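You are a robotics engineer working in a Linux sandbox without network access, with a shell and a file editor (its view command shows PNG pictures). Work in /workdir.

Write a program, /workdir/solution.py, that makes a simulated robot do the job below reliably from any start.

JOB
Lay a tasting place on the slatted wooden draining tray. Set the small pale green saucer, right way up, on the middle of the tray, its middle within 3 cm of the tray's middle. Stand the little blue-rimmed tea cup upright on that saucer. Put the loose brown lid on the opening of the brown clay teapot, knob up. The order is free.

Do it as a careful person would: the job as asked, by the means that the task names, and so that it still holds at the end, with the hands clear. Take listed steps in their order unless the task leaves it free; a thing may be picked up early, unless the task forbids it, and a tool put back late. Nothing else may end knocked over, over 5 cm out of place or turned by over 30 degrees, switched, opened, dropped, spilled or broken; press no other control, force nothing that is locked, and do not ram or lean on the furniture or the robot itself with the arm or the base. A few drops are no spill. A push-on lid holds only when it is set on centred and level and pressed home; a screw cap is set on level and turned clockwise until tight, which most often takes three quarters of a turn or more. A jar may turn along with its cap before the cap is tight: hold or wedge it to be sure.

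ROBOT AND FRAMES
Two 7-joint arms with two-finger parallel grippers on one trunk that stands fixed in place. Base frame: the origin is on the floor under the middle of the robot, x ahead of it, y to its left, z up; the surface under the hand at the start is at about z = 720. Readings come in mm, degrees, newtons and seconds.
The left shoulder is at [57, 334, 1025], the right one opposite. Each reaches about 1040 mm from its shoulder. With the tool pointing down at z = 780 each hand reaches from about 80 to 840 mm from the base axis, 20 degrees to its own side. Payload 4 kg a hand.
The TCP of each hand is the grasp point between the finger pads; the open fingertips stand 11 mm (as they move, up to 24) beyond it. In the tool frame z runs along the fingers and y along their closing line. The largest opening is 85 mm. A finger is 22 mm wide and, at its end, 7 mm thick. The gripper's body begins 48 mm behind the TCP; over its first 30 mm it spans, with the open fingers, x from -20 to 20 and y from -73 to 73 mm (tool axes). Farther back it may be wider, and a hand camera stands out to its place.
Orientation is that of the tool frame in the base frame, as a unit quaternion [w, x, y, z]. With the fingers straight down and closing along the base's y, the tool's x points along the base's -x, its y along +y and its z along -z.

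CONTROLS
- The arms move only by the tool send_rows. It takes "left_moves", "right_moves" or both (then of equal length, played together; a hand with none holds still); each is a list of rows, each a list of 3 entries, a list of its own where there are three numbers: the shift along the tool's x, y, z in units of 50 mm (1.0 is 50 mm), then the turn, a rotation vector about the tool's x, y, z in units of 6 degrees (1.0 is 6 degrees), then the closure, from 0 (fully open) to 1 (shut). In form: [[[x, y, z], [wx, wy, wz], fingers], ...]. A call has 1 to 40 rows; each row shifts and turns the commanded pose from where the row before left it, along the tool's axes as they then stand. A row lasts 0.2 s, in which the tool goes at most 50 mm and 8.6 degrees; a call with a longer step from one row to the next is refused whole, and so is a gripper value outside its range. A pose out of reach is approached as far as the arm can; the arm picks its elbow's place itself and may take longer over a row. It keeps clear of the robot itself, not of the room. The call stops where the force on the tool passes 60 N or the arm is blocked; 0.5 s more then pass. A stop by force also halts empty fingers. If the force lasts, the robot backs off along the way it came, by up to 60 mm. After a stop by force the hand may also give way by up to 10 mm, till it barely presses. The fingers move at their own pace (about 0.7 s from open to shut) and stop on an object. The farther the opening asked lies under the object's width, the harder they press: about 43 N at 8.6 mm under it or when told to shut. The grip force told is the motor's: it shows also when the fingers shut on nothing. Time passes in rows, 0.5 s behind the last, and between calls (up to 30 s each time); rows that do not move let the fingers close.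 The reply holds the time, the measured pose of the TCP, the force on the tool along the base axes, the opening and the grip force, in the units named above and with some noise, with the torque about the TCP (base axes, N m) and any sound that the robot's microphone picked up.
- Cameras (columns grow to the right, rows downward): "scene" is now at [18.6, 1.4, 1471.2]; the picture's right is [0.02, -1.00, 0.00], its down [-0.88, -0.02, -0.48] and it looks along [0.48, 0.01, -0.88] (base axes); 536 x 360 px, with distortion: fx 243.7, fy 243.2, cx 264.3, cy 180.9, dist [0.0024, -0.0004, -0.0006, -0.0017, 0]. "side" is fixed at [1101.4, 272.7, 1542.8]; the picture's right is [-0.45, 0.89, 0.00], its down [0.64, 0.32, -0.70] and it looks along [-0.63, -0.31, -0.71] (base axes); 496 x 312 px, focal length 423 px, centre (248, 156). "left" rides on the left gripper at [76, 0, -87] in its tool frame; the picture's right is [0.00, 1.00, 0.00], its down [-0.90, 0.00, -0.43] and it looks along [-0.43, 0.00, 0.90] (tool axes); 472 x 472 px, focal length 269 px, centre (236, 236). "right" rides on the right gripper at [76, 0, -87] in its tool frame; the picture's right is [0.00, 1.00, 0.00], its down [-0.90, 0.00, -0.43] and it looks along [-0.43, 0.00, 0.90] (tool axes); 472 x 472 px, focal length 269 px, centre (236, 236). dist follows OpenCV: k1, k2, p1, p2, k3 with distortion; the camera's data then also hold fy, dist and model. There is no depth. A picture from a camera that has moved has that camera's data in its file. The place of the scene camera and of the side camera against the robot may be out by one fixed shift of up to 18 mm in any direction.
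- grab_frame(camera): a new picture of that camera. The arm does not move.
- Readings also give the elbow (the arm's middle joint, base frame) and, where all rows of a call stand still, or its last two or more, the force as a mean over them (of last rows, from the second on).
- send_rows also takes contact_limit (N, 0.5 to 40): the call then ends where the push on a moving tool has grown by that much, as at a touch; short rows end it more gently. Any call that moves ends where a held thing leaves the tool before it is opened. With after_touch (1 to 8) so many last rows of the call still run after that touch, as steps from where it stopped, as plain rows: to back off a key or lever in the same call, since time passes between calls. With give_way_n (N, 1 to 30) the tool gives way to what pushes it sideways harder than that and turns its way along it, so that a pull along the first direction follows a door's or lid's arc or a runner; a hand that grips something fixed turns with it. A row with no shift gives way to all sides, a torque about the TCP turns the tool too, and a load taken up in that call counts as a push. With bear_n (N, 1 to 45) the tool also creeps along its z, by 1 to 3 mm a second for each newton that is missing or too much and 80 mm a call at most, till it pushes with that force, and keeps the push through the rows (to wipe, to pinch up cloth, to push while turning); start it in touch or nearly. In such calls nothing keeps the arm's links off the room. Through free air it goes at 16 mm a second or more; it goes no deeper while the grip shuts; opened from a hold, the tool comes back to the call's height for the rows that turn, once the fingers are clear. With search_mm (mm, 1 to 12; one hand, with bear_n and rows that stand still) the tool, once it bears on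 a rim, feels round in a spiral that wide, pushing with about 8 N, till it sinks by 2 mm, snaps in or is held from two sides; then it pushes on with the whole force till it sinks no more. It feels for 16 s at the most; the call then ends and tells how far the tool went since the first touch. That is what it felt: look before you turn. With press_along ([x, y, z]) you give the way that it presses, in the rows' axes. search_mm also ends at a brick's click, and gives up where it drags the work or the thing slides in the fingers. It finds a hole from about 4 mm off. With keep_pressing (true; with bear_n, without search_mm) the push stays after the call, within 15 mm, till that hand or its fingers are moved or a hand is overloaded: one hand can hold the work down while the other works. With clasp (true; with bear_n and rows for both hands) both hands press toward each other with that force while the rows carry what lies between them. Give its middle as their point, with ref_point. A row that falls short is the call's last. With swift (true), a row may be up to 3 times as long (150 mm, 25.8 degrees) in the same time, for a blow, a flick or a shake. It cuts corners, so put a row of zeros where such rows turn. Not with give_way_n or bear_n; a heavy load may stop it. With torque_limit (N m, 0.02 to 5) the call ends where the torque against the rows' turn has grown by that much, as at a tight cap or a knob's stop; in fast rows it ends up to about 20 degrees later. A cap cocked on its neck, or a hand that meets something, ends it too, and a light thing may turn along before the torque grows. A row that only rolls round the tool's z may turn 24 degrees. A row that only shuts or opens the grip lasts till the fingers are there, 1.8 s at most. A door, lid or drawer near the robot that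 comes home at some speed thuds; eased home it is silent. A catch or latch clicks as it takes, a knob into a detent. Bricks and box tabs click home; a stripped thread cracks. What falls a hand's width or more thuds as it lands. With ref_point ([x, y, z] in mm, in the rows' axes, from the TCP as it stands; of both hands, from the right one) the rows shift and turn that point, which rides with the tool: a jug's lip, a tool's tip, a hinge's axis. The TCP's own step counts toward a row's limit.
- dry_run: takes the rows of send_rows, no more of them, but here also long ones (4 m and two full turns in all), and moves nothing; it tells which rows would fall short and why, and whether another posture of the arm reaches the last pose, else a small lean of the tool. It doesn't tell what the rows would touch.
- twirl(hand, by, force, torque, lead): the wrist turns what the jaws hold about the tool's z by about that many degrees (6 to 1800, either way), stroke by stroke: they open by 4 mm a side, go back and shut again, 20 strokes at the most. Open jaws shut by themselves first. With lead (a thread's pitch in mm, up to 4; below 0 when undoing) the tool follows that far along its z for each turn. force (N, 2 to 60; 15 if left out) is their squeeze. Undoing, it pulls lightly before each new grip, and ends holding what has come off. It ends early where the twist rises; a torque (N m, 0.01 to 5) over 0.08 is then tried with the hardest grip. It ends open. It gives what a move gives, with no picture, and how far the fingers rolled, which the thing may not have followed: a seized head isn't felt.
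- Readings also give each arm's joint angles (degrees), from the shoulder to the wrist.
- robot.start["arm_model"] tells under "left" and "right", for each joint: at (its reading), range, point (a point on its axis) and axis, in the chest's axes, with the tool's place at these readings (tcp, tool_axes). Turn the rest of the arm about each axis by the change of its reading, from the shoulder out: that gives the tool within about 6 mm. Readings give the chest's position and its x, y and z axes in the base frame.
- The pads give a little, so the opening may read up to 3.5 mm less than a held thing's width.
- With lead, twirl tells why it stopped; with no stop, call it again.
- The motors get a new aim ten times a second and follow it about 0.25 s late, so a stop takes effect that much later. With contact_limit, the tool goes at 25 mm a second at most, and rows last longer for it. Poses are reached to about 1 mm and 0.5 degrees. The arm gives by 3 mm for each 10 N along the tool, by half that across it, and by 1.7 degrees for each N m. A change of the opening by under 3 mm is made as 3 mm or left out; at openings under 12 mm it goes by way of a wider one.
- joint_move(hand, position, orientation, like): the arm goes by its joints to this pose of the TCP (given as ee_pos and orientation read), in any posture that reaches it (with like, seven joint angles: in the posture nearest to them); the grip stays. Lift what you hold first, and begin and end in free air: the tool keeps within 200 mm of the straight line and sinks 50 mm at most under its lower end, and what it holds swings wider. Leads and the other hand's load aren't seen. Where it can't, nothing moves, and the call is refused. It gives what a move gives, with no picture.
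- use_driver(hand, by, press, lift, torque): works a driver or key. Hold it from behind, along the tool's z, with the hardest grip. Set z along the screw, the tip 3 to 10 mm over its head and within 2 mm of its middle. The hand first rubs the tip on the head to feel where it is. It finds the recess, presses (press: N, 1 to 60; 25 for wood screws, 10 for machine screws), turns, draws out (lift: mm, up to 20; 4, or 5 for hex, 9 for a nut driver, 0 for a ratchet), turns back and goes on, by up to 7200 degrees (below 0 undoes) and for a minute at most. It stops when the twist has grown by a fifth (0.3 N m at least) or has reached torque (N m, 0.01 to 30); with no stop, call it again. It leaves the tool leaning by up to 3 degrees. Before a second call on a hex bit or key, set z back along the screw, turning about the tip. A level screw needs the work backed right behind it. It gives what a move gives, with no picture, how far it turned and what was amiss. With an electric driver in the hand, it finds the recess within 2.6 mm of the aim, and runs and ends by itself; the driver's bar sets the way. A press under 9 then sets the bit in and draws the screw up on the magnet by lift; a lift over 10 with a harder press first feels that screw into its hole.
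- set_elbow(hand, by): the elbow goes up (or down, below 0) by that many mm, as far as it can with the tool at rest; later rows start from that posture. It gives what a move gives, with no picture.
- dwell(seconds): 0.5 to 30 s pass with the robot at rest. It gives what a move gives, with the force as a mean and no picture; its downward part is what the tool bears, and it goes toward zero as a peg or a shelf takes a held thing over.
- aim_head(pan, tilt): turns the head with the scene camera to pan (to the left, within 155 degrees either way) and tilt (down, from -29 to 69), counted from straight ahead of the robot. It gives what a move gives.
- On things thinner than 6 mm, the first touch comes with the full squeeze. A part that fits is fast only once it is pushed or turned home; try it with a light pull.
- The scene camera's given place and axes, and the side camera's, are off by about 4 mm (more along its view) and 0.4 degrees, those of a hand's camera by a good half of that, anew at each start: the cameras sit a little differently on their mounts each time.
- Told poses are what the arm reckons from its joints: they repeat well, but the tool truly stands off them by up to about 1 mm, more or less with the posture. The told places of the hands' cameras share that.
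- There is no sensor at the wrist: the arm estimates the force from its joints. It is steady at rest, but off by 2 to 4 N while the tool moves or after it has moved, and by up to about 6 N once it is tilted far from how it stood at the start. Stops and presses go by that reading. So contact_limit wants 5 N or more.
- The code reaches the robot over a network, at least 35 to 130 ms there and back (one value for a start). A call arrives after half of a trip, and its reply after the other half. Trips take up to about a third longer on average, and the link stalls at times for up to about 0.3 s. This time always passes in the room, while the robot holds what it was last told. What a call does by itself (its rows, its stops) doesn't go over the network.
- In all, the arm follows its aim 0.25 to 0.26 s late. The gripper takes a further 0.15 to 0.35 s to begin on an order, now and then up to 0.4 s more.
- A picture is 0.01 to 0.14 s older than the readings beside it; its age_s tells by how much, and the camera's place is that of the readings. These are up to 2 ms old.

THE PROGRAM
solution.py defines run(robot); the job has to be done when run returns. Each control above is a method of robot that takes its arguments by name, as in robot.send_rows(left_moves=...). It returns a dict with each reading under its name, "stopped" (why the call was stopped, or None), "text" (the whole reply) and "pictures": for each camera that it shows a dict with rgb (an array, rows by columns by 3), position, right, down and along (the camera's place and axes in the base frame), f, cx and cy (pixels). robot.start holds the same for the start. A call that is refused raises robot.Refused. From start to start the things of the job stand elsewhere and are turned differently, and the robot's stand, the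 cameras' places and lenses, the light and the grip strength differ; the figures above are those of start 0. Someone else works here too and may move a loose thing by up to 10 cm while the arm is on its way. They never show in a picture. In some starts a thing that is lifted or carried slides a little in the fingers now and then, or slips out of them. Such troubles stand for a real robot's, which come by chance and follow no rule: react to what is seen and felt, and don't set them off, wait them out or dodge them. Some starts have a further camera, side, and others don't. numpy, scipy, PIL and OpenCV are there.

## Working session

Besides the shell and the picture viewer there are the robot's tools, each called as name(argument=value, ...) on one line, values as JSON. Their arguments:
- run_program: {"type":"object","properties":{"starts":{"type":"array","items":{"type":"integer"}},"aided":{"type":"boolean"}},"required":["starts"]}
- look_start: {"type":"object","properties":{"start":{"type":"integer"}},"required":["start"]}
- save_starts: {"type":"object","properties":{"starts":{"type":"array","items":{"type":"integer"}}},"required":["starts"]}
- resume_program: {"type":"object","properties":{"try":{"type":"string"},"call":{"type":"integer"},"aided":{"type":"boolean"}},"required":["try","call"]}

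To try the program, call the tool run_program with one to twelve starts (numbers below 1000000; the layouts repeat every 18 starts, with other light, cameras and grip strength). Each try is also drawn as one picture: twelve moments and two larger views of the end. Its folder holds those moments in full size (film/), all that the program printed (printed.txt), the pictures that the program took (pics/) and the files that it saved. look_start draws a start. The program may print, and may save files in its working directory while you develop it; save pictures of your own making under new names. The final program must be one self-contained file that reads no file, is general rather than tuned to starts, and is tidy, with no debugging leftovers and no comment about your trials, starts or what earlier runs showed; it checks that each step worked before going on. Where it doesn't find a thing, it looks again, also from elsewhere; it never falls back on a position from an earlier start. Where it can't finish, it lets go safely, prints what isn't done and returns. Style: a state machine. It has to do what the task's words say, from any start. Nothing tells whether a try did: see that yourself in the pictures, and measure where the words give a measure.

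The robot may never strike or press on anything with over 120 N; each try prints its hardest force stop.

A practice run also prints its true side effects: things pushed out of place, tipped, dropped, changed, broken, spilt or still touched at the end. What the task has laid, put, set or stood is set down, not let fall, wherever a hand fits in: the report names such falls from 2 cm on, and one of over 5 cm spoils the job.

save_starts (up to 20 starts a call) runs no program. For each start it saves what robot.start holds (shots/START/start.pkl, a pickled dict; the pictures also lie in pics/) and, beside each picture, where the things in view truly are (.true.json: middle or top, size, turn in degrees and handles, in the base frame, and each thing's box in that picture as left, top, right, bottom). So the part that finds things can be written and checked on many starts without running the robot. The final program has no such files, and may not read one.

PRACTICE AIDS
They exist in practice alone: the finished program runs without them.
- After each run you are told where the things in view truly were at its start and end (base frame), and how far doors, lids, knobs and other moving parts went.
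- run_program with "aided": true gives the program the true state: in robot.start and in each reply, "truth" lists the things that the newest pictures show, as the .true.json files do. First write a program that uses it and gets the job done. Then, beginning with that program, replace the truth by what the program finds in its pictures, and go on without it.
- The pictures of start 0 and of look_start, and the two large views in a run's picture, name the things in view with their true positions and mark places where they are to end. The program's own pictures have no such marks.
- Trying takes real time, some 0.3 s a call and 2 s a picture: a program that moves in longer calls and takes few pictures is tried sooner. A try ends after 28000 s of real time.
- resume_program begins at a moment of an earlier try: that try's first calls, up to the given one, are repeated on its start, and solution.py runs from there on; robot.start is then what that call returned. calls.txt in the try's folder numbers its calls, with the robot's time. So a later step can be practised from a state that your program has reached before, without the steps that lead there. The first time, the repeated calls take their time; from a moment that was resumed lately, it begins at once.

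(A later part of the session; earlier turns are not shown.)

View /workdir/pics/sc0.png

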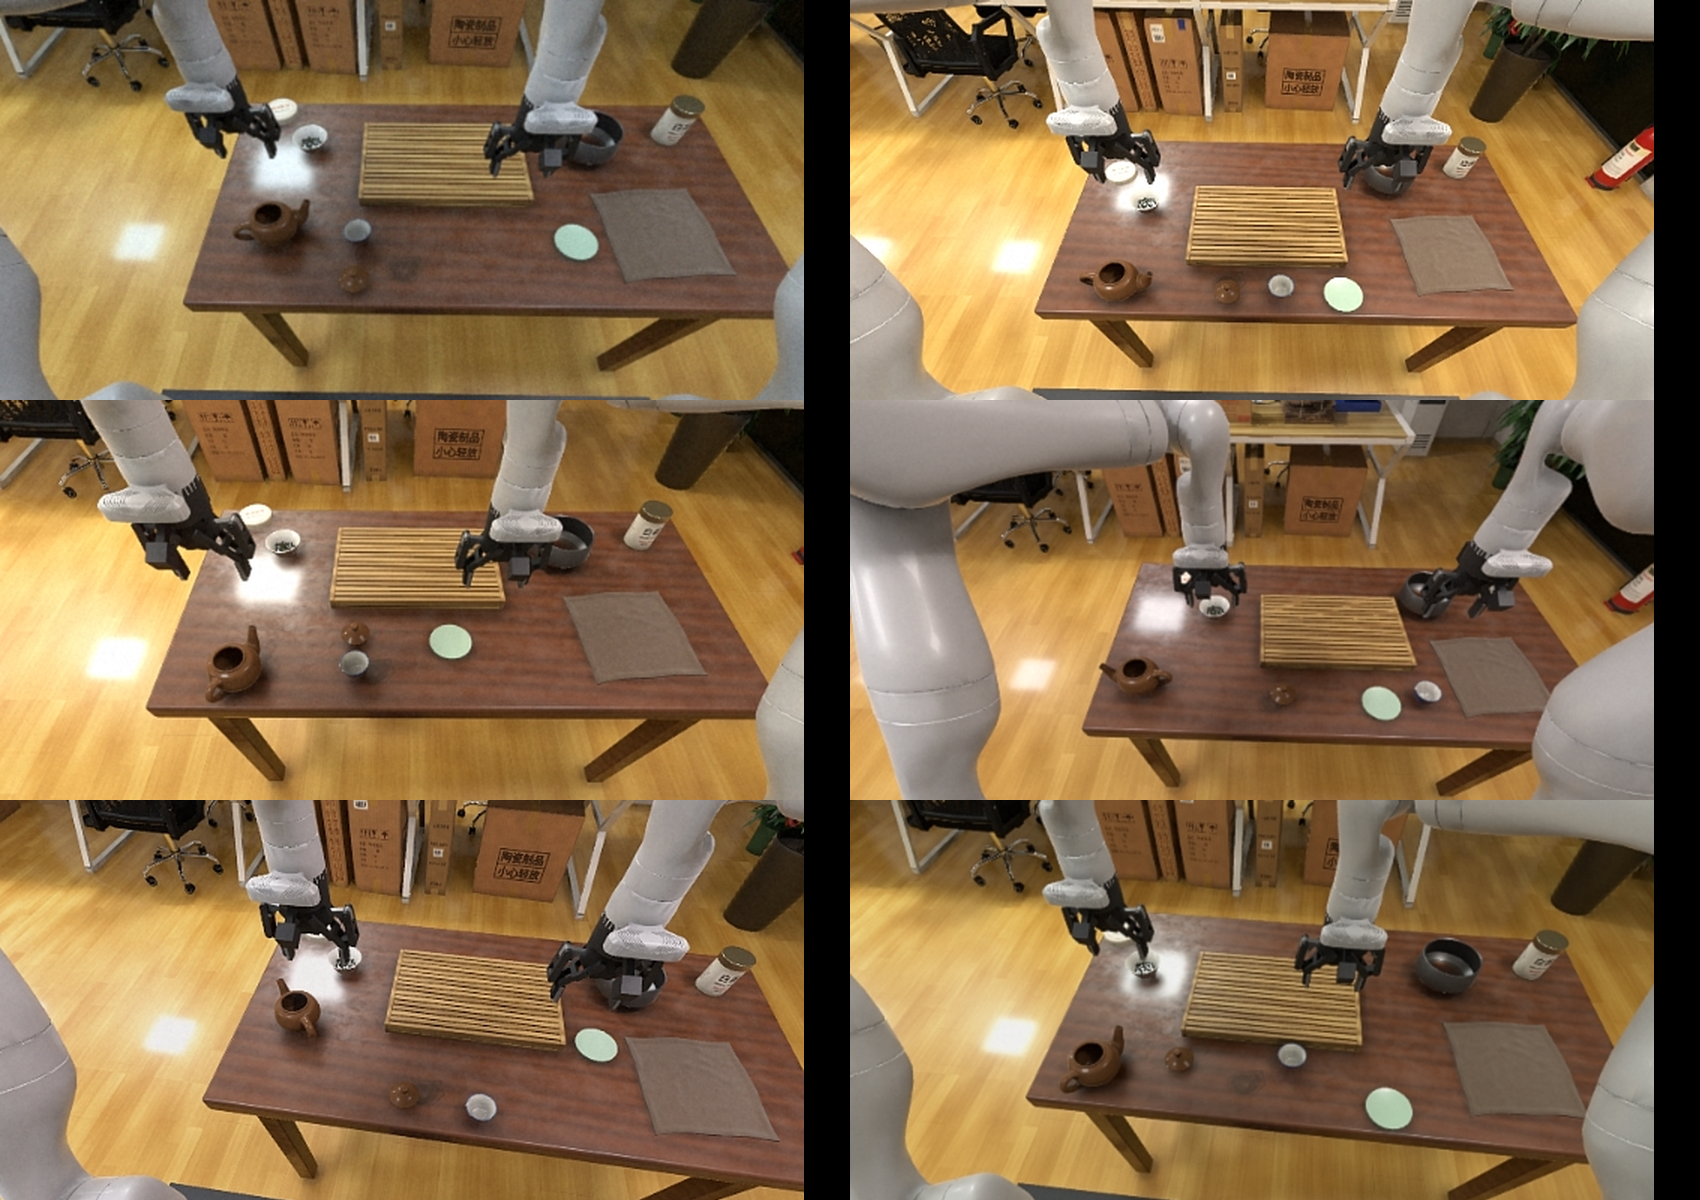

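View /workdir/pics/sc1.png

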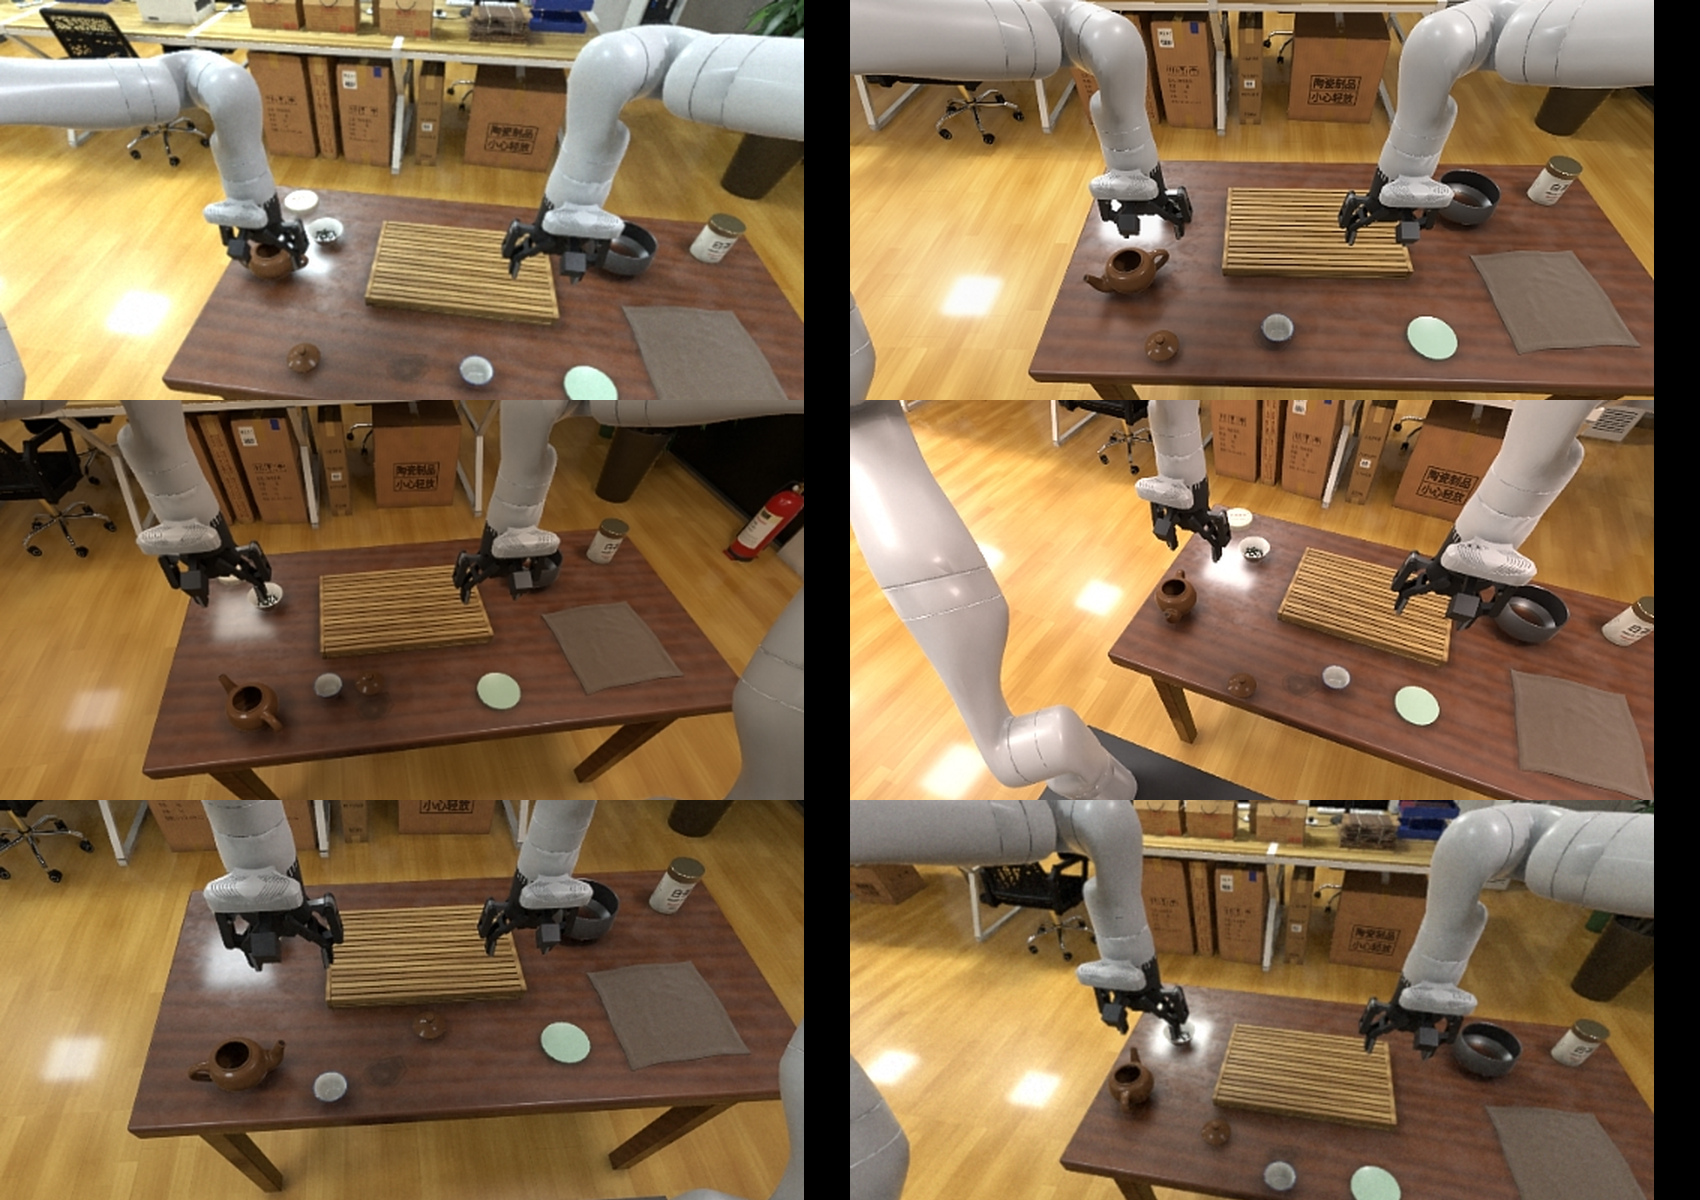

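View /workdir/pics/sc2.png

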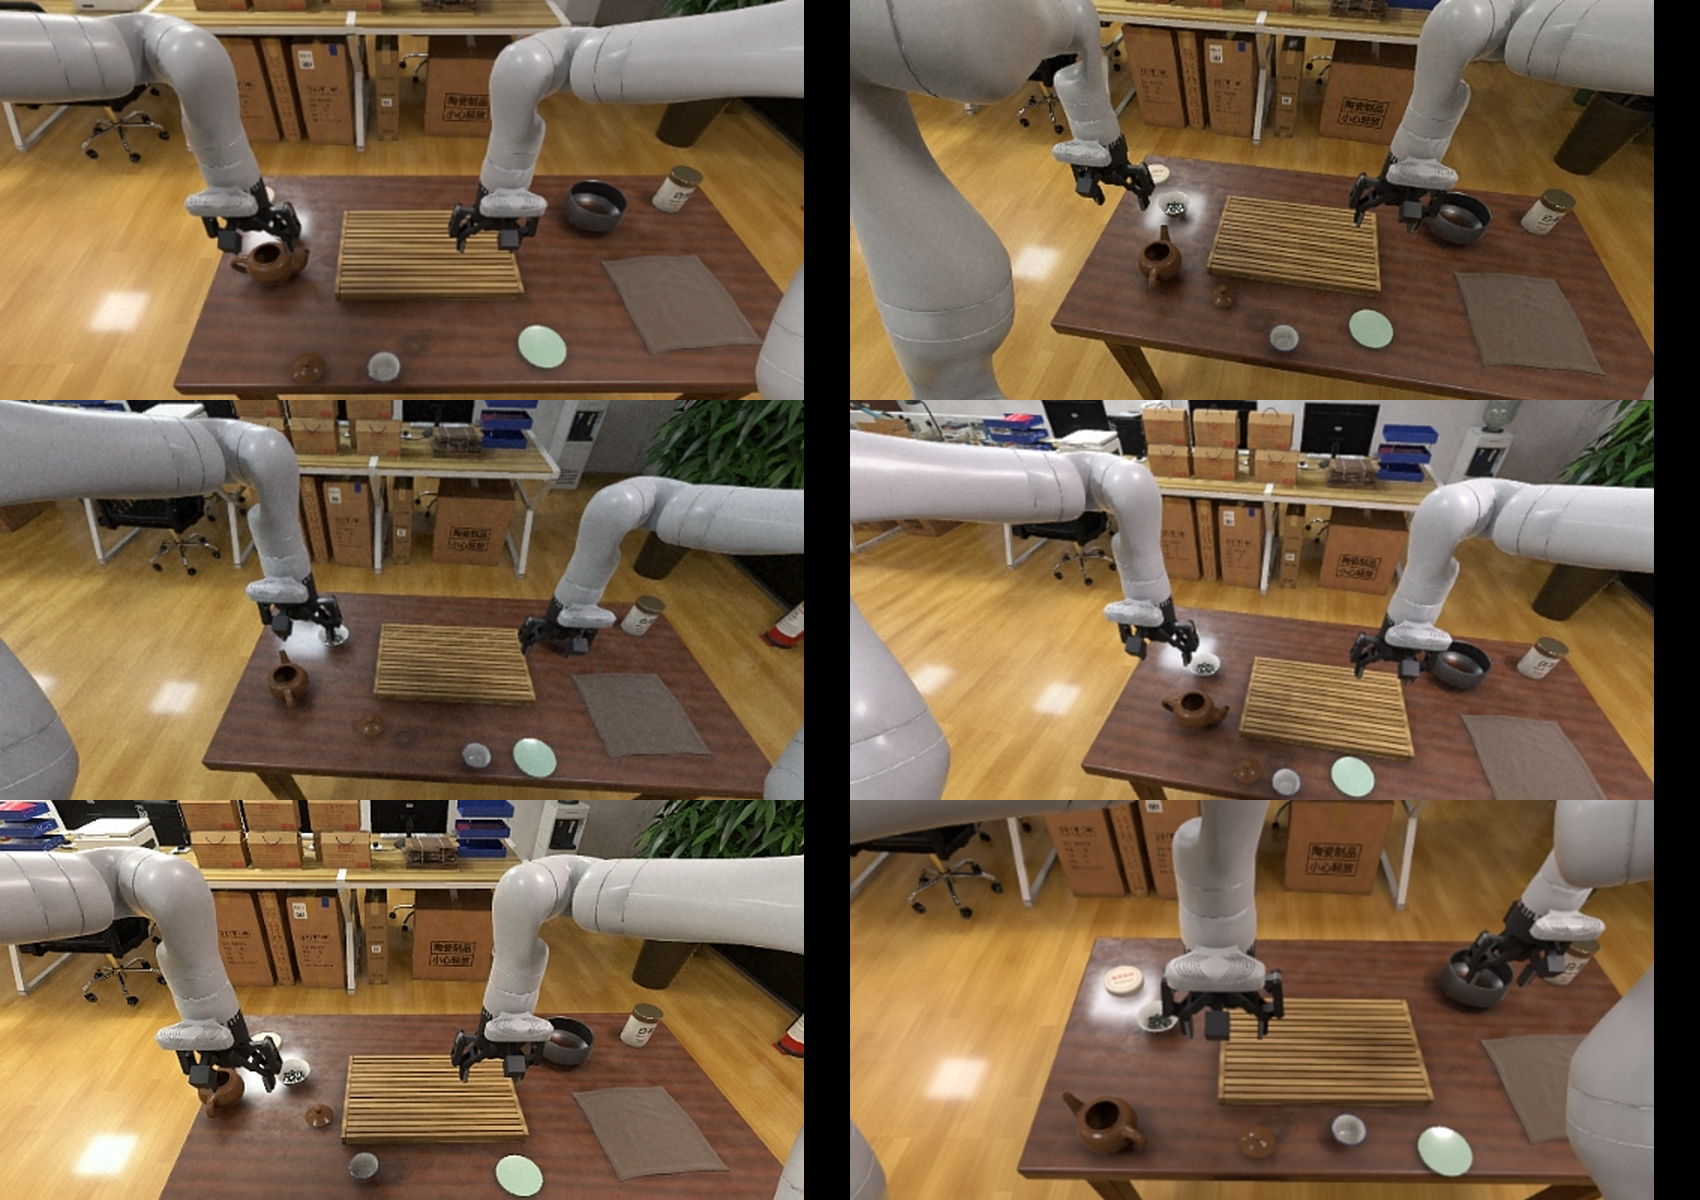

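```bash
mkdir -p /workdir/dev && cd /workdir && cat > dev/lib0.py <<'E'
import numpy as np, pickle
from scipy.spatial.transform import Rotation as Rot, Slerp
from PIL import Image

def quat_R(q): return Rot.from_quat([q[1],q[2],q[3],q[0]]).as_matrix()
def R_quat(R):
    q=Rot.from_matrix(R).as_quat(); return [float(q[3]),float(q[0]),float(q[1]),float(q[2])]
DOWN=np.diag([-1.,1,-1])
def rz(a): return Rot.from_euler('z',a,degrees=True).as_matrix()
def rx(a): return Rot.from_euler('x',a,degrees=True).as_matrix()
def ry(a): return Rot.from_euler('y',a,degrees=True).as_matrix()
class Bot:
    def __init__(s,robot):
        s.r=robot; s.last=robot.start; s.grip={'left':0.,'right':0.}
        s.truth={}
        s.note(robot.start)
    def note(s,rep):
        s.last=rep
        for t in rep.get('truth',[]) or []:
            s.truth[t['name']]=t
        return rep
    def pose(s,h): return np.array(s.last[h+'_ee_pos'],float),quat_R(s.last[h+'_orientation'])
    def rows(s,h,ways,g=None,v=40,w=8):
        p,R=s.pose(h); out=[]
        g=s.grip[h] if g is None else g
        for p1,R1 in ways:
            p1=np.array(p1,float)
            rv=Rot.from_matrix(R.T@R1).as_rotvec()
            n=int(max(1,np.ceil(np.linalg.norm(p1-p)/v),np.ceil(np.degrees(np.linalg.norm(rv))/w)))
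            d=(p1-p)/n; dR=Rot.from_rotvec(rv/n).as_matrix()
            for i in range(n):
                out.append([(R.T@d/50).tolist(),(np.degrees(rv)/n/6).tolist(),g]); R=R@dR
            p=p1
        return out
    def move(s,h,p,R,g=None,v=40,w=8,**k):
        rows=s.rows(h,[(p,R)],g,v,w)
        if g is not None: s.grip[h]=g
        while rows:
            rep=s.note(s.r.send_rows(**{h+'_moves':rows[:40]},**k)); rows=rows[40:]
            if rep['stopped']: break
        s.show(h,p); return rep
    def show(s,h,p=None):
        r=s.last
        print('t',r['t'],h,r[h+'_ee_pos'],'want',None if p is None else np.round(p,1),'F',r[h+'_ft_force'],'T',r[h+'_ft_torque'],'w',r[h+'_width'],r[h+'_grip_force'],'stop',r['stopped'],'pics',list(r.get('pictures',{})))
    def fingers(s,h,g,n=1):
        s.grip[h]=g
        s.note(s.r.send_rows(**{h+'_moves':[[[0,0,0],[0,0,0],g]]*n})); s.show(h)
    def pic(s,cam,name=None):
        rep=s.r.grab_frame(camera=cam)
        for t in rep.get('truth',[]) or []: s.truth[t['name']]=t
        pc=rep['pictures'][cam]
        if name: pickle.dump({'pic':pc,'truth':rep.get('truth'),'read':{k:v for k,v in s.last.items() if k not in('pictures','truth')}},open(name+'.pkl','wb'))
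        return pc
CAM=np.array([76.,0,-87]); ALONG=np.array([-0.43,0,0.903])
def view(target,dist,R):
    return np.array(target,float)-R@(CAM+ALONG*dist)
E
cat > dev/e1.py <<'E'
def run(robot):
    b=Bot(robot)
    T=dict(b.truth); print(T.keys())
    s=np.array(T['saucer']['centre'])
    b.move('right',view(s,200,DOWN),DOWN)
    print(b.last['text']); print(b.last.keys())
    b.pic('right','s_top'); 
    rep=robot.grab_frame(camera='right'); print(rep.keys(), rep['text'])
    b.move('right',view(s,200,ry(-30)@DOWN),ry(-30)@DOWN); b.pic('right','s_30')
    R=ry(-55)@DOWN
    b.move('right',[370,s[1],850],R); b.pic('right','s_55a')
    R=ry(-60)@DOWN
    b.move('right',[400,s[1],850],R); b.pic('right','s_55b')
    b.move('right',[330,s[1],900],ry(-60)@DOWN)
    b.move('right',[450,-300,1000],DOWN)
    for n,k in(('teapot lid','l'),('tea cup','c'),('clay teapot','p')):
        s=np.array(T[n]['centre'])
        b.move('left',view(s,200,DOWN)+[0,0,20],DOWN); b.pic('left',k+'_top')
        R=ry(-35)@DOWN
        b.move('left',view(s,200,R)+[0,0,20],R); b.pic('left',k+'_35')
        b.move('left',b.pose('left')[0]+[0,0,80],DOWN)
    b.pic('scene','scene')
E
cat dev/lib0.py dev/e1.py > solution.py
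```

```text
(no output)
```

run_program(starts=[0], aided=true)

```text
start 0: the program ran to its end; ended at 32 s after 27 calls; force stops 0; side effects: none; picture: runs/002_start0/film.png
truly, at the start (base frame, mm): saucer middle [523.0, -409.0, 726.0], turned 74.0 degrees; slatted tea tray top top [772.0, -100.0, 755.0], turned -90.0 degrees; tea cup middle [529.0, 114.0, 741.0], turned 127.0 degrees; teapot lid middle [416.0, 117.0, 740.0], turned -5.0 degrees; clay teapot middle [547.0, 313.0, 760.0], turned 115.0 degrees; slatted tea tray middle [772.0, -100.0, 737.0], turned -90.0 degrees; leaf dish middle [852.0, 270.0, 738.0], turned -90.0 degrees
truly, at the end (base frame, mm): saucer middle [523.0, -409.0, 726.0], turned 74.0 degrees; slatted tea tray top top [772.0, -100.0, 755.0], turned -90.0 degrees; tea cup middle [529.0, 114.0, 741.0], turned 127.0 degrees; teapot lid middle [416.0, 117.0, 740.0], turned -5.0 degrees; clay teapot middle [547.0, 313.0, 760.0], turned 115.0 degrees; leaf dish middle [852.0, 270.0, 738.0], turned -90.0 degrees; tea cloth middle [562.0, -621.0, 723.0], its own corners [[414.0, -500.0, 723.0], [438.0, -759.0, 724.0], [700.0, -738.0, 724.0], [676.0, -480.0, 726.0]], 100% lying open
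a turn about the tool's z of: [360.0, -40.0]
chest position: [0.0, -0.1, 1024.8]
chest axes: [[1.0, -0.0001, 0.0], [0.0001, 1.0, -0.0001], [0.0, 0.0001, 1.0]]
head pan, tilt: [1.1, 61.1]
dict_keys(['stopped', 'text', 't', 'left_ee_pos', 'left_orientation', 'left_ft_force', 'left_ft_torque', 'left_width', 'left_grip_force', 'left_joint angles', 'left_elbow', 'right_ee_pos', 'right_orientation', 'right_ft_force', 'right_ft_torque', 'right_width', 'right_grip_force', 'right_joint angles', 'right_elbow', "right joints allow a turn about the tool's z of", 'chest position', 'chest axes', 'head pan, tilt', 'truth', 'pictures'])
dict_keys(['stopped', 'text', 'taken', 'truth', 'pictures']) taken
t 4.8 right [467.1, -409.1, 802.9] want [ 467.5 -409.   802.1] F [0.6, -0.1, 1.9] T [0.13, 0.35, -0.07] w 85.0 0.1 stop None pics []
t 5.8 right [457.1, -408.4, 807.8] want [ 370. -409.  850.] F [0.5, -0.1, 1.9] T [0.14, 0.33, -0.05] w 85.0 0.0 stop None pics []
t 7.0 right [457.3, -409.0, 808.8] want [ 400. -409.  850.] F [0.8, -0.9, -0.5] T [0.17, 0.17, -0.07] w 85.0 0.1 stop None pics []
t 8.2 right [456.1, -409.4, 810.3] want [ 330. -409.  900.] F [3.3, -0.1, 0.2] T [0.04, 0.55, -0.04] w 85.0 0.1 stop None pics []
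t 11.5 right [450.9, -300.8, 1000.6] want [ 450 -300 1000] F [1.5, -0.9, 0.0] T [0.18, 0.32, 0.04] w 85.0 0.0 stop None pics []
t 14.3 left [407.0, 117.0, 853.0] want [406.  117.  853.6] F [0.5, 1.3, 0.1] T [-0.19, 0.03, 0.1] w 85.0 0.0 stop None pics []
t 17.2 left [353.4, 116.7, 831.0] want [354.1 117.  830.9] F [0.7, 0.9, 1.0] T [-0.17, 0.05, -0.21] w 85.0 0.0 stop None pics []
t 19.3 left [352.8, 116.6, 911.2] want [353.4 116.7 911. ] F [2.4, -0.6, 0.8] T [-0.07, 0.11, 0.18] w 85.0 0.0 stop None pics []
t 20.9 left [518.9, 113.9, 852.9] want [519.  114.  854.6] F [0.8, 0.1, 0.0] T [0.03, 0.2, 0.15] w 85.0 0.1 stop None pics []
t 22.8 left [467.2, 114.0, 832.3] want [467.1 114.  831.9] F [-1.1, -0.8, -0.1] T [0.13, -0.19, 0.16] w 85.0 0.0 stop None pics []
t 24.9 left [467.4, 113.5, 912.8] want [467.2 114.  912.3] F [1.1, 0.2, -0.8] T [-0.02, 0.15, 0.25] w 85.0 0.1 stop None pics []
t 27.4 left [536.1, 313.1, 873.0] want [537.  313.  873.6] F [1.5, 0.6, 1.6] T [-0.1, 0.31, 0.09] w 85.0 0.1 stop None pics []
t 30.0 left [484.6, 313.6, 851.5] want [485.1 313.  850.9] F [1.6, -0.3, 0.4] T [0.14, 0.17, 0.08] w 85.0 0.1 stop None pics []
t 32.0 left [484.9, 312.8, 931.4] want [484.6 313.6 931.5] F [0.5, 0.3, 0.2] T [0.03, 0.0, 0.16] w 85.0 0.0 stop None pics []
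```

```bash
cd /workdir; ls runs/002_start0 runs/002_start0/*/; cat runs/002_start0/printed.txt | head -40; cat runs/002_start0/calls.txt | cut -c1-250; ls
```

```text
runs/002_start0:
c_35.pkl
c_top.pkl
calls.txt
film
film.png
l_35.pkl
l_top.pkl
p_35.pkl
p_top.pkl
pics
printed.txt
s_30.pkl
s_55a.pkl
s_55b.pkl
s_top.pkl
scene.pkl
solution.py

runs/002_start0/film/:
00_0s.png
01_6s.png
02_6s.png
03_12s.png
04_17s.png
05_17s.png
06_23s.png
07_23s.png
08_30s.png
09_32s.png
10_32s.png
11_32s.png

runs/002_start0/pics/:
000_left.json
000_left.png
000_right.json
000_right.png
000_scene.json
000_scene.png
000_side.json
000_side.png
002_right.json
002_right.png
003_right.json
003_right.png
005_right.json
005_right.png
008_right.json
008_right.png
010_right.json
010_right.png
015_left.json
015_left.png
018_left.json
018_left.png
021_left.json
021_left.png
024_left.json
024_left.png
027_left.json
027_left.png
030_left.json
030_left.png
032_scene.json
032_scene.png
dict_keys(['saucer', 'slatted tea tray top', 'tea cup', 'teapot lid', 'clay teapot', 'slatted tea tray', 'leaf dish'])
t 2.0 right [513.1, -409.1, 818.8] want [ 513.  -409.   819.6] F [3.1, 0.9, 0.7] T [-0.08, 0.55, -0.02] w 85.0 0.0 stop None pics []
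t: 2.0
left_ee_pos: [550.8, 300.3, 976.4]
left_orientation: [0.0, 0.0, 1.0, 0.0]
left_ft_force: [0.2, -0.1, -0.2]
left_ft_torque: [0.01, 0.05, -0.01]
left_width: 85.0
left_grip_force: 0.2
left_joint angles: [-33.2, 49.2, -76.5, 81.1, 47.6, 85.7, 138.7]
left_elbow: [317.1, 511.0, 1304.8]
right_ee_pos: [513.1, -409.1, 818.8]
right_orientation: [-0.001, 0.0, 1.0, 0.003]
right_ft_force: [3.1, 0.9, 0.7]
right_ft_torque: [-0.08, 0.55, -0.02]
right_width: 85.0
right_grip_force: 0.0
right_joint angles: [-36.5, 44.7, -42.1, 100.4, 37.5, 50.1, 157.6]
right_elbow: [291.0, -509.9, 1327.1]
right joints allow a turn about the tool's z of: [360.0, -40.0]
chest position: [0.0, -0.1, 1024.8]
chest axes: [[1.0, -0.0001, 0.0], [0.0001, 1.0, -0.0001], [0.0, 0.0001, 1.0]]
head pan, tilt: [1.1, 61.1]
dict_keys(['stopped', 'text', 't', 'left_ee_pos', 'left_orientation', 'left_ft_force', 'left_ft_torque', 'left_width', 'left_grip_force', 'left_joint angles', 'left_elbow', 'right_ee_pos', 'right_orientation', 'right_ft_force', 'right_ft_torque', 'right_width', 'right_grip_force', 'right_joint angles', 'right_elbow', "right joints allow a turn about the tool's z of", 'chest position', 'chest axes', 'head pan, tilt', 'truth', 'pictures'])
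dict_keys(['stopped', 'text', 'taken', 'truth', 'pictures']) taken
t 4.8 right [467.1, -409.1, 802.9] want [ 467.5 -409.   802.1] F [0.6, -0.1, 1.9] T [0.13, 0.35, -0.07] w 85.0 0.1 stop None pics []
t 5.8 right [457.1, -408.4, 807.8] want [ 370. -409.  850.] F [0.5, -0.1, 1.9] T [0.14, 0.33, -0.05] w 85.0 0.0 stop None pics []
t 7.0 right [457.3, -409.0, 808.8] want [ 400. -409.  850.] F [0.8, -0.9, -0.5] T [0.17, 0.17, -0.07] w 85.0 0.1 stop None pics []
t 8.2 right [456.1, -409.4, 810.3] want [ 330. -409.  900.] F [3.3, -0.1, 0.2] T [0.04, 0.55, -0.04] w 85.0 0.1 stop None pics []
t 11.5 right [450.9, -300.8, 1000.6] want [ 450 -300 1000] F [1.5, -0.9, 0.0] T [0.18, 0.32, 0.04] w 85.0 0.0 stop None pics []
t 14.3 left [407.0, 117.0, 853.0] want [406.  117.  853.6] F [0.5, 1.3, 0.1] T [-0.19, 0.03, 0.1] w 85.0 0.0 stop None pics []
t 17.2 left [353.4, 116.7, 831.0] want [354.1 117.  830.9] F [0.7, 0.9, 1.0] T [-0.17, 0.05, -0.21] w 85.0 0.0 stop None pics []
t 19.3 left [352.8, 116.6, 911.2] want [353.4 116.7 911. ] F [2.4, -0.6, 0.8] T [-0.07, 0.11, 0.18] w 85.0 0.0 stop None pics []
t 20.9 left [518.9, 113.9, 852.9] want [519.  114.  854.6] F [0.8, 0.1, 0.0] T [0.03, 0.2, 0.15] w 85.0 0.1 stop None pics []
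t 22.8 left [467.2, 114.0, 832.3] want [467.1 114.  831.9] F [-1.1, -0.8, -0.1] T [0.13, -0.19, 0.16] w 85.0 0.0 stop None pics []
t 24.9 left [467.4, 113.5, 912.8] want [467.2 114.  912.3] F [1.1, 0.2, -0.8] T [-0.02, 0.15, 0.25] w 85.0 0.1 stop None pics []
t 27.4 left [536.1, 313.1, 873.0] want [537.  313.  873.6] F [1.5, 0.6, 1.6] T [-0.1, 0.31, 0.09] w 85.0 0.1 stop None pics []
t 30.0 left [484.6, 313.6, 851.5] want [485.1 313.  850.9] F [1.6, -0.3, 0.4] T [0.14, 0.17, 0.08] w 85.0 0.1 stop None pics []
t 32.0 left [484.9, 312.8, 931.4] want [484.6 313.6 931.5] F [0.5, 0.3, 0.2] T [0.03, 0.0, 0.16] w 85.0 0.0 stop None pics []
1 2.0 s send_rows
2 2.1 s grab_frame
3 2.2 s grab_frame
4 4.8 s send_rows
5 4.9 s grab_frame
6 5.8 s send_rows
7 5.9 s grab_frame
8 7.0 s send_rows
9 7.1 s grab_frame
10 8.2 s send_rows
11 11.5 s send_rows
12 14.3 s send_rows
13 14.4 s grab_frame
14 17.2 s send_rows
15 17.3 s grab_frame
16 19.3 s send_rows
17 20.9 s send_rows
18 21.0 s grab_frame
19 22.8 s send_rows
20 22.9 s grab_frame
21 24.9 s send_rows
22 27.4 s send_rows
23 27.5 s grab_frame
24 30.0 s send_rows
25 30.1 s grab_frame
26 32.0 s send_rows
27 32.1 s grab_frame
dev
pics
runs
shots
solution.py
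start0
tools_list.py
```

```bash
cd /workdir; cat > dev/mont.py <<'E'
import sys,pickle
from PIL import Image
import numpy as np
def load(f):
    if f.endswith('.pkl'): return Image.fromarray(pickle.load(open(f,'rb'))['pic']['rgb'])
    return Image.open(f).convert('RGB')
out,cols,scale=sys.argv[1],int(sys.argv[2]),float(sys.argv[3])
ims=[load(f) for f in sys.argv[4:]]
ims=[i.resize((int(i.width*scale),int(i.height*scale)),Image.LANCZOS) for i in ims]
w=max(i.width for i in ims);h=max(i.height for i in ims)
W=Image.new('RGB',(w*cols,h*((len(ims)+cols-1)//cols)))
for k,i in enumerate(ims): W.paste(i,((k%cols)*w,(k//cols)*h))
W.save(out)
E
cd runs/002_start0; python3 ../../dev/mont.py ../../pics/m.png 3 1.3 s_top.pkl s_30.pkl s_55b.pkl l_top.pkl l_35.pkl c_top.pkl c_35.pkl p_top.pkl p_35.pkl
```

```text
(no output)
```

View /workdir/pics/m.png

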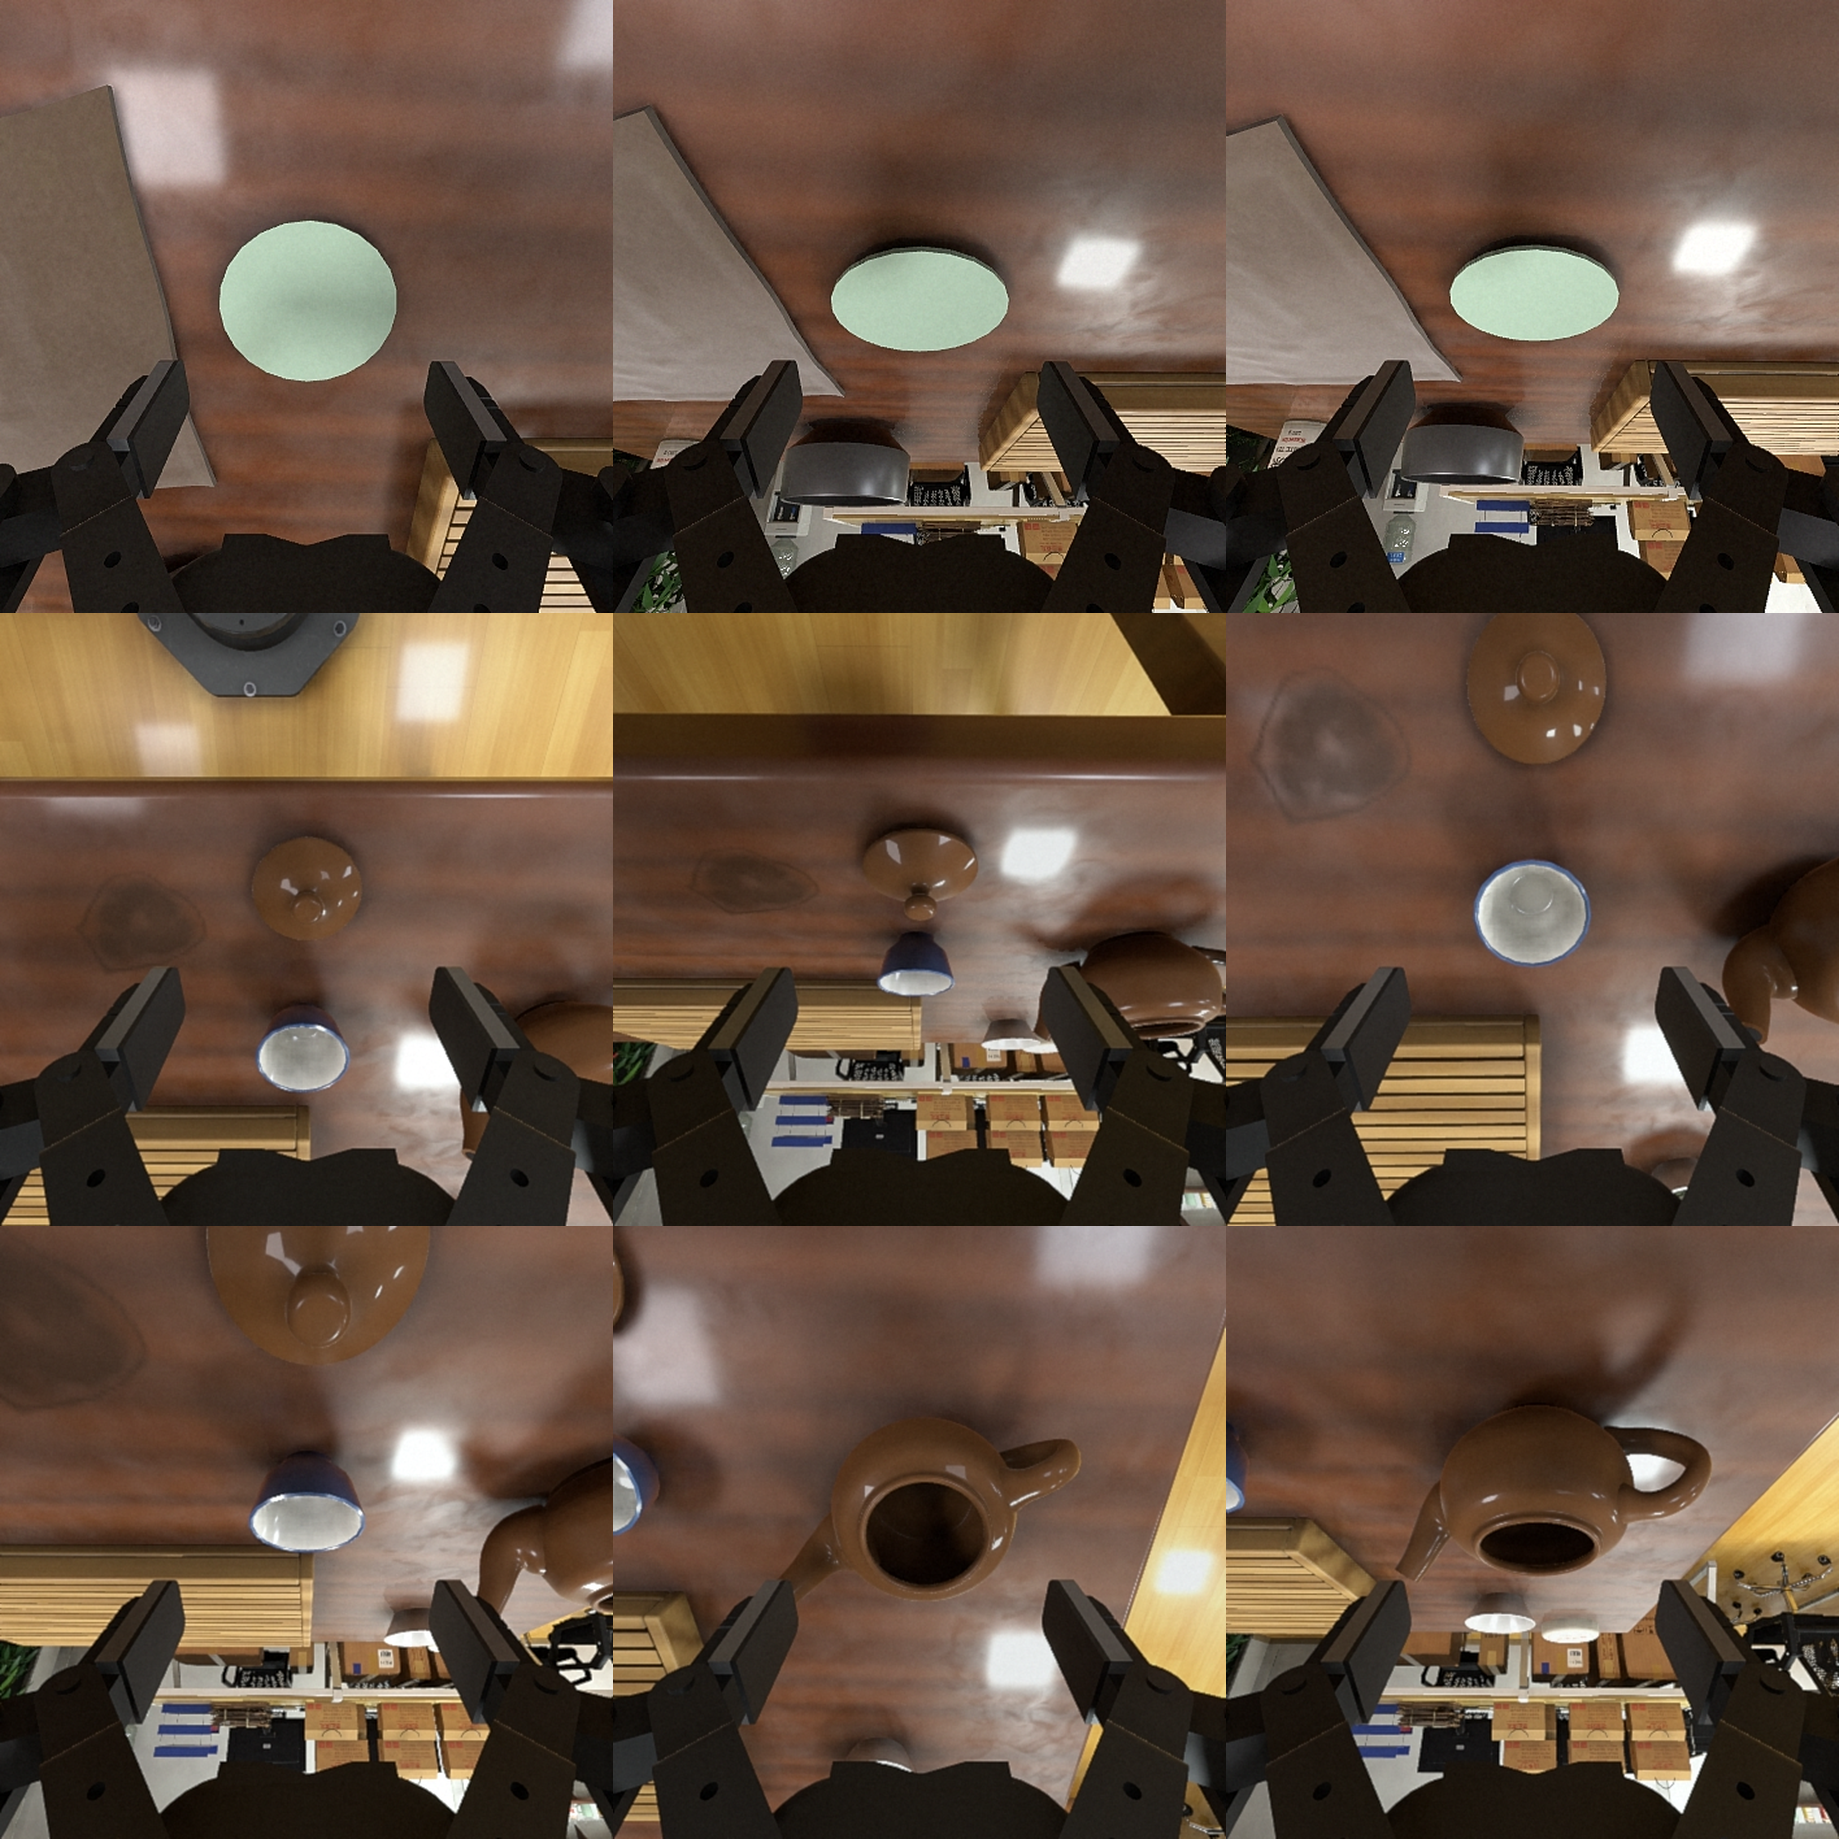

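```bash
cd /workdir; cat > dev/e2.py <<'E'
def run(robot):
    b=Bot(robot)
    T=dict(b.truth)
    s=np.array(T['saucer']['centre'])
    def dry(h,p,R):
        r=robot.dry_run(**{h+'_moves':b.rows(h,[(p,R)])}); print({k:v for k,v in r.items() if k not in('truth','pictures')})
    R=ry(-60)@DOWN
    dry('right',[400,s[1],850],R)
    dry('right',[600,-200,850],R)
    for yaw in (-90,-60,-30,0,30,60,90):
      for tilt in (-45,45):
        print('yaw',yaw,'tilt',tilt)
        dry('right',[500,-350,800],rz(yaw)@rx(tilt)@DOWN)
    # left hand looks along the table at the saucer, from the front edge
    R=rz(-70)@ry(-60)@DOWN
    dry('left',[400,-100,900],R)
    b.move('right',[600,-450,1050],DOWN)
    b.move('left',[450,100,950],rz(-30)@DOWN)
    b.move('left',[400,-100,900],R); print(b.last['text'])
    b.move('left',[420,-200,830],R); print(b.last['text'])
    b.pic('left','prof1')
E
cat dev/lib0.py dev/e2.py > solution.py
```

```text
(no output)
```

run_program(starts=[0], aided=true)

```text
start 0: the program ran to its end; ended at 11 s after 22 calls; force stops 0; side effects: none; picture: runs/003_start0/film.png
truly, at the start (base frame, mm): saucer middle [523.0, -409.0, 726.0], turned 74.0 degrees; slatted tea tray top top [772.0, -100.0, 755.0], turned -90.0 degrees; tea cup middle [529.0, 114.0, 741.0], turned 127.0 degrees; teapot lid middle [416.0, 117.0, 740.0], turned -5.0 degrees; clay teapot middle [547.0, 313.0, 760.0], turned 115.0 degrees; slatted tea tray middle [772.0, -100.0, 737.0], turned -90.0 degrees; leaf dish middle [852.0, 270.0, 738.0], turned -90.0 degrees
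truly, at the end (base frame, mm): saucer middle [523.0, -409.0, 726.0], turned 74.0 degrees; slatted tea tray top top [772.0, -100.0, 755.0], turned -90.0 degrees; tea cup middle [529.0, 114.0, 741.0], turned 127.0 degrees; teapot lid middle [416.0, 117.0, 740.0], turned -5.0 degrees; clay teapot middle [547.0, 313.0, 760.0], turned 115.0 degrees; tea cloth middle [562.0, -621.0, 723.0], its own corners [[414.0, -500.0, 723.0], [438.0, -759.0, 724.0], [700.0, -738.0, 724.0], [676.0, -480.0, 726.0]], 100% lying open; slatted tea tray middle [772.0, -100.0, 737.0], turned -90.0 degrees; slop bowl middle [840.0, -500.0, 760.0], turned -90.0 degrees
(row 8: joint 6, 7 at its end (1 is at the shoulder); short by 8.0 mm and 4.0 degrees; another posture of the arm reaches the last pose)', 'right hand would fall short': 'row 8, 9, 10, 11, 12, 13 (row 8: joint 6, 7 at its end (1 is at the shoulder); short by 8.0 mm and 4.0 degrees; another posture of the arm reaches the last pose)'}
{'stopped': None, 'text': 'every row is in reach', 'every row is in reach': ''}
t 4.6 right [600.4, -449.4, 1050.0] want [ 600 -450 1050] F [1.3, -1.4, 0.0] T [0.34, 0.26, -0.02] w 85.0 0.1 stop None pics []
t 6.4 left [449.5, 100.0, 949.8] want [450 100 950] F [0.7, -0.7, 1.9] T [0.22, 0.1, 0.11] w 85.0 0.0 stop None pics []
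t 9.2 left [400.4, -100.5, 901.1] want [ 400 -100  900] F [-0.4, 2.2, -1.7] T [-0.49, -0.08, -0.12] w 85.0 0.0 stop None pics []
t: 9.2
left_ee_pos: [400.4, -100.5, 901.1]
left_orientation: [0.409, 0.496, 0.709, -0.289]
left_ft_force: [-0.4, 2.2, -1.7]
left_ft_torque: [-0.49, -0.08, -0.12]
left_width: 85.0
left_grip_force: 0.0
left_joint angles: [-11.3, 79.0, -84.5, 131.6, 145.3, 49.1, 101.1]
left_elbow: [461.8, 421.0, 1112.1]
right_ee_pos: [600.3, -449.3, 1050.3]
right_orientation: [-0.002, 0.0, 1.0, 0.0]
right_ft_force: [0.5, 0.5, 1.9]
right_ft_torque: [0.05, 0.09, -0.01]
right_width: 85.0
right_grip_force: 0.0
right_joint angles: [-32.2, 41.5, -46.9, 55.9, 28.9, 92.7, 174.9]
right_elbow: [288.9, -482.9, 1343.0]
left joints allow a turn about the tool's z of: [120.0, -330.0]
chest position: [0.0, -0.1, 1024.8]
chest axes: [[1.0, 0.0, 0.0], [0.0, 1.0, 0.0], [0.0, 0.0, 1.0]]
head pan, tilt: [1.1, 61.1]
t 10.8 left [419.8, -200.1, 829.6] want [ 420 -200  830] F [-1.8, 1.4, -1.1] T [-0.09, -0.27, 0.12] w 85.0 0.0 stop None pics []
t: 10.8
left_ee_pos: [419.8, -200.1, 829.6]
left_orientation: [0.41, 0.497, 0.709, -0.287]
left_ft_force: [-1.8, 1.4, -1.1]
left_ft_torque: [-0.09, -0.27, 0.12]
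left_width: 85.0
left_grip_force: 0.0
left_joint angles: [2.5, 89.4, -78.5, 116.7, 154.3, 49.8, 102.1]
left_elbow: [481.0, 321.9, 1035.1]
right_ee_pos: [600.4, -449.4, 1050.3]
right_orientation: [-0.002, 0.0, 1.0, 0.0]
right_ft_force: [-0.2, -0.7, 0.7]
right_ft_torque: [0.2, 0.02, -0.04]
right_width: 85.0
right_grip_force: 0.1
right_joint angles: [-32.2, 41.5, -46.9, 55.9, 28.9, 92.7, 174.9]
right_elbow: [288.9, -482.9, 1343.0]
left joints allow a turn about the tool's z of: [120.0, -320.0]
chest position: [0.0, -0.1, 1024.8]
chest axes: [[1.0, -0.0001, 0.0], [0.0001, 1.0, 0.0], [0.0, 0.0, 1.0]]
head pan, tilt: [1.1, 61.1]
```

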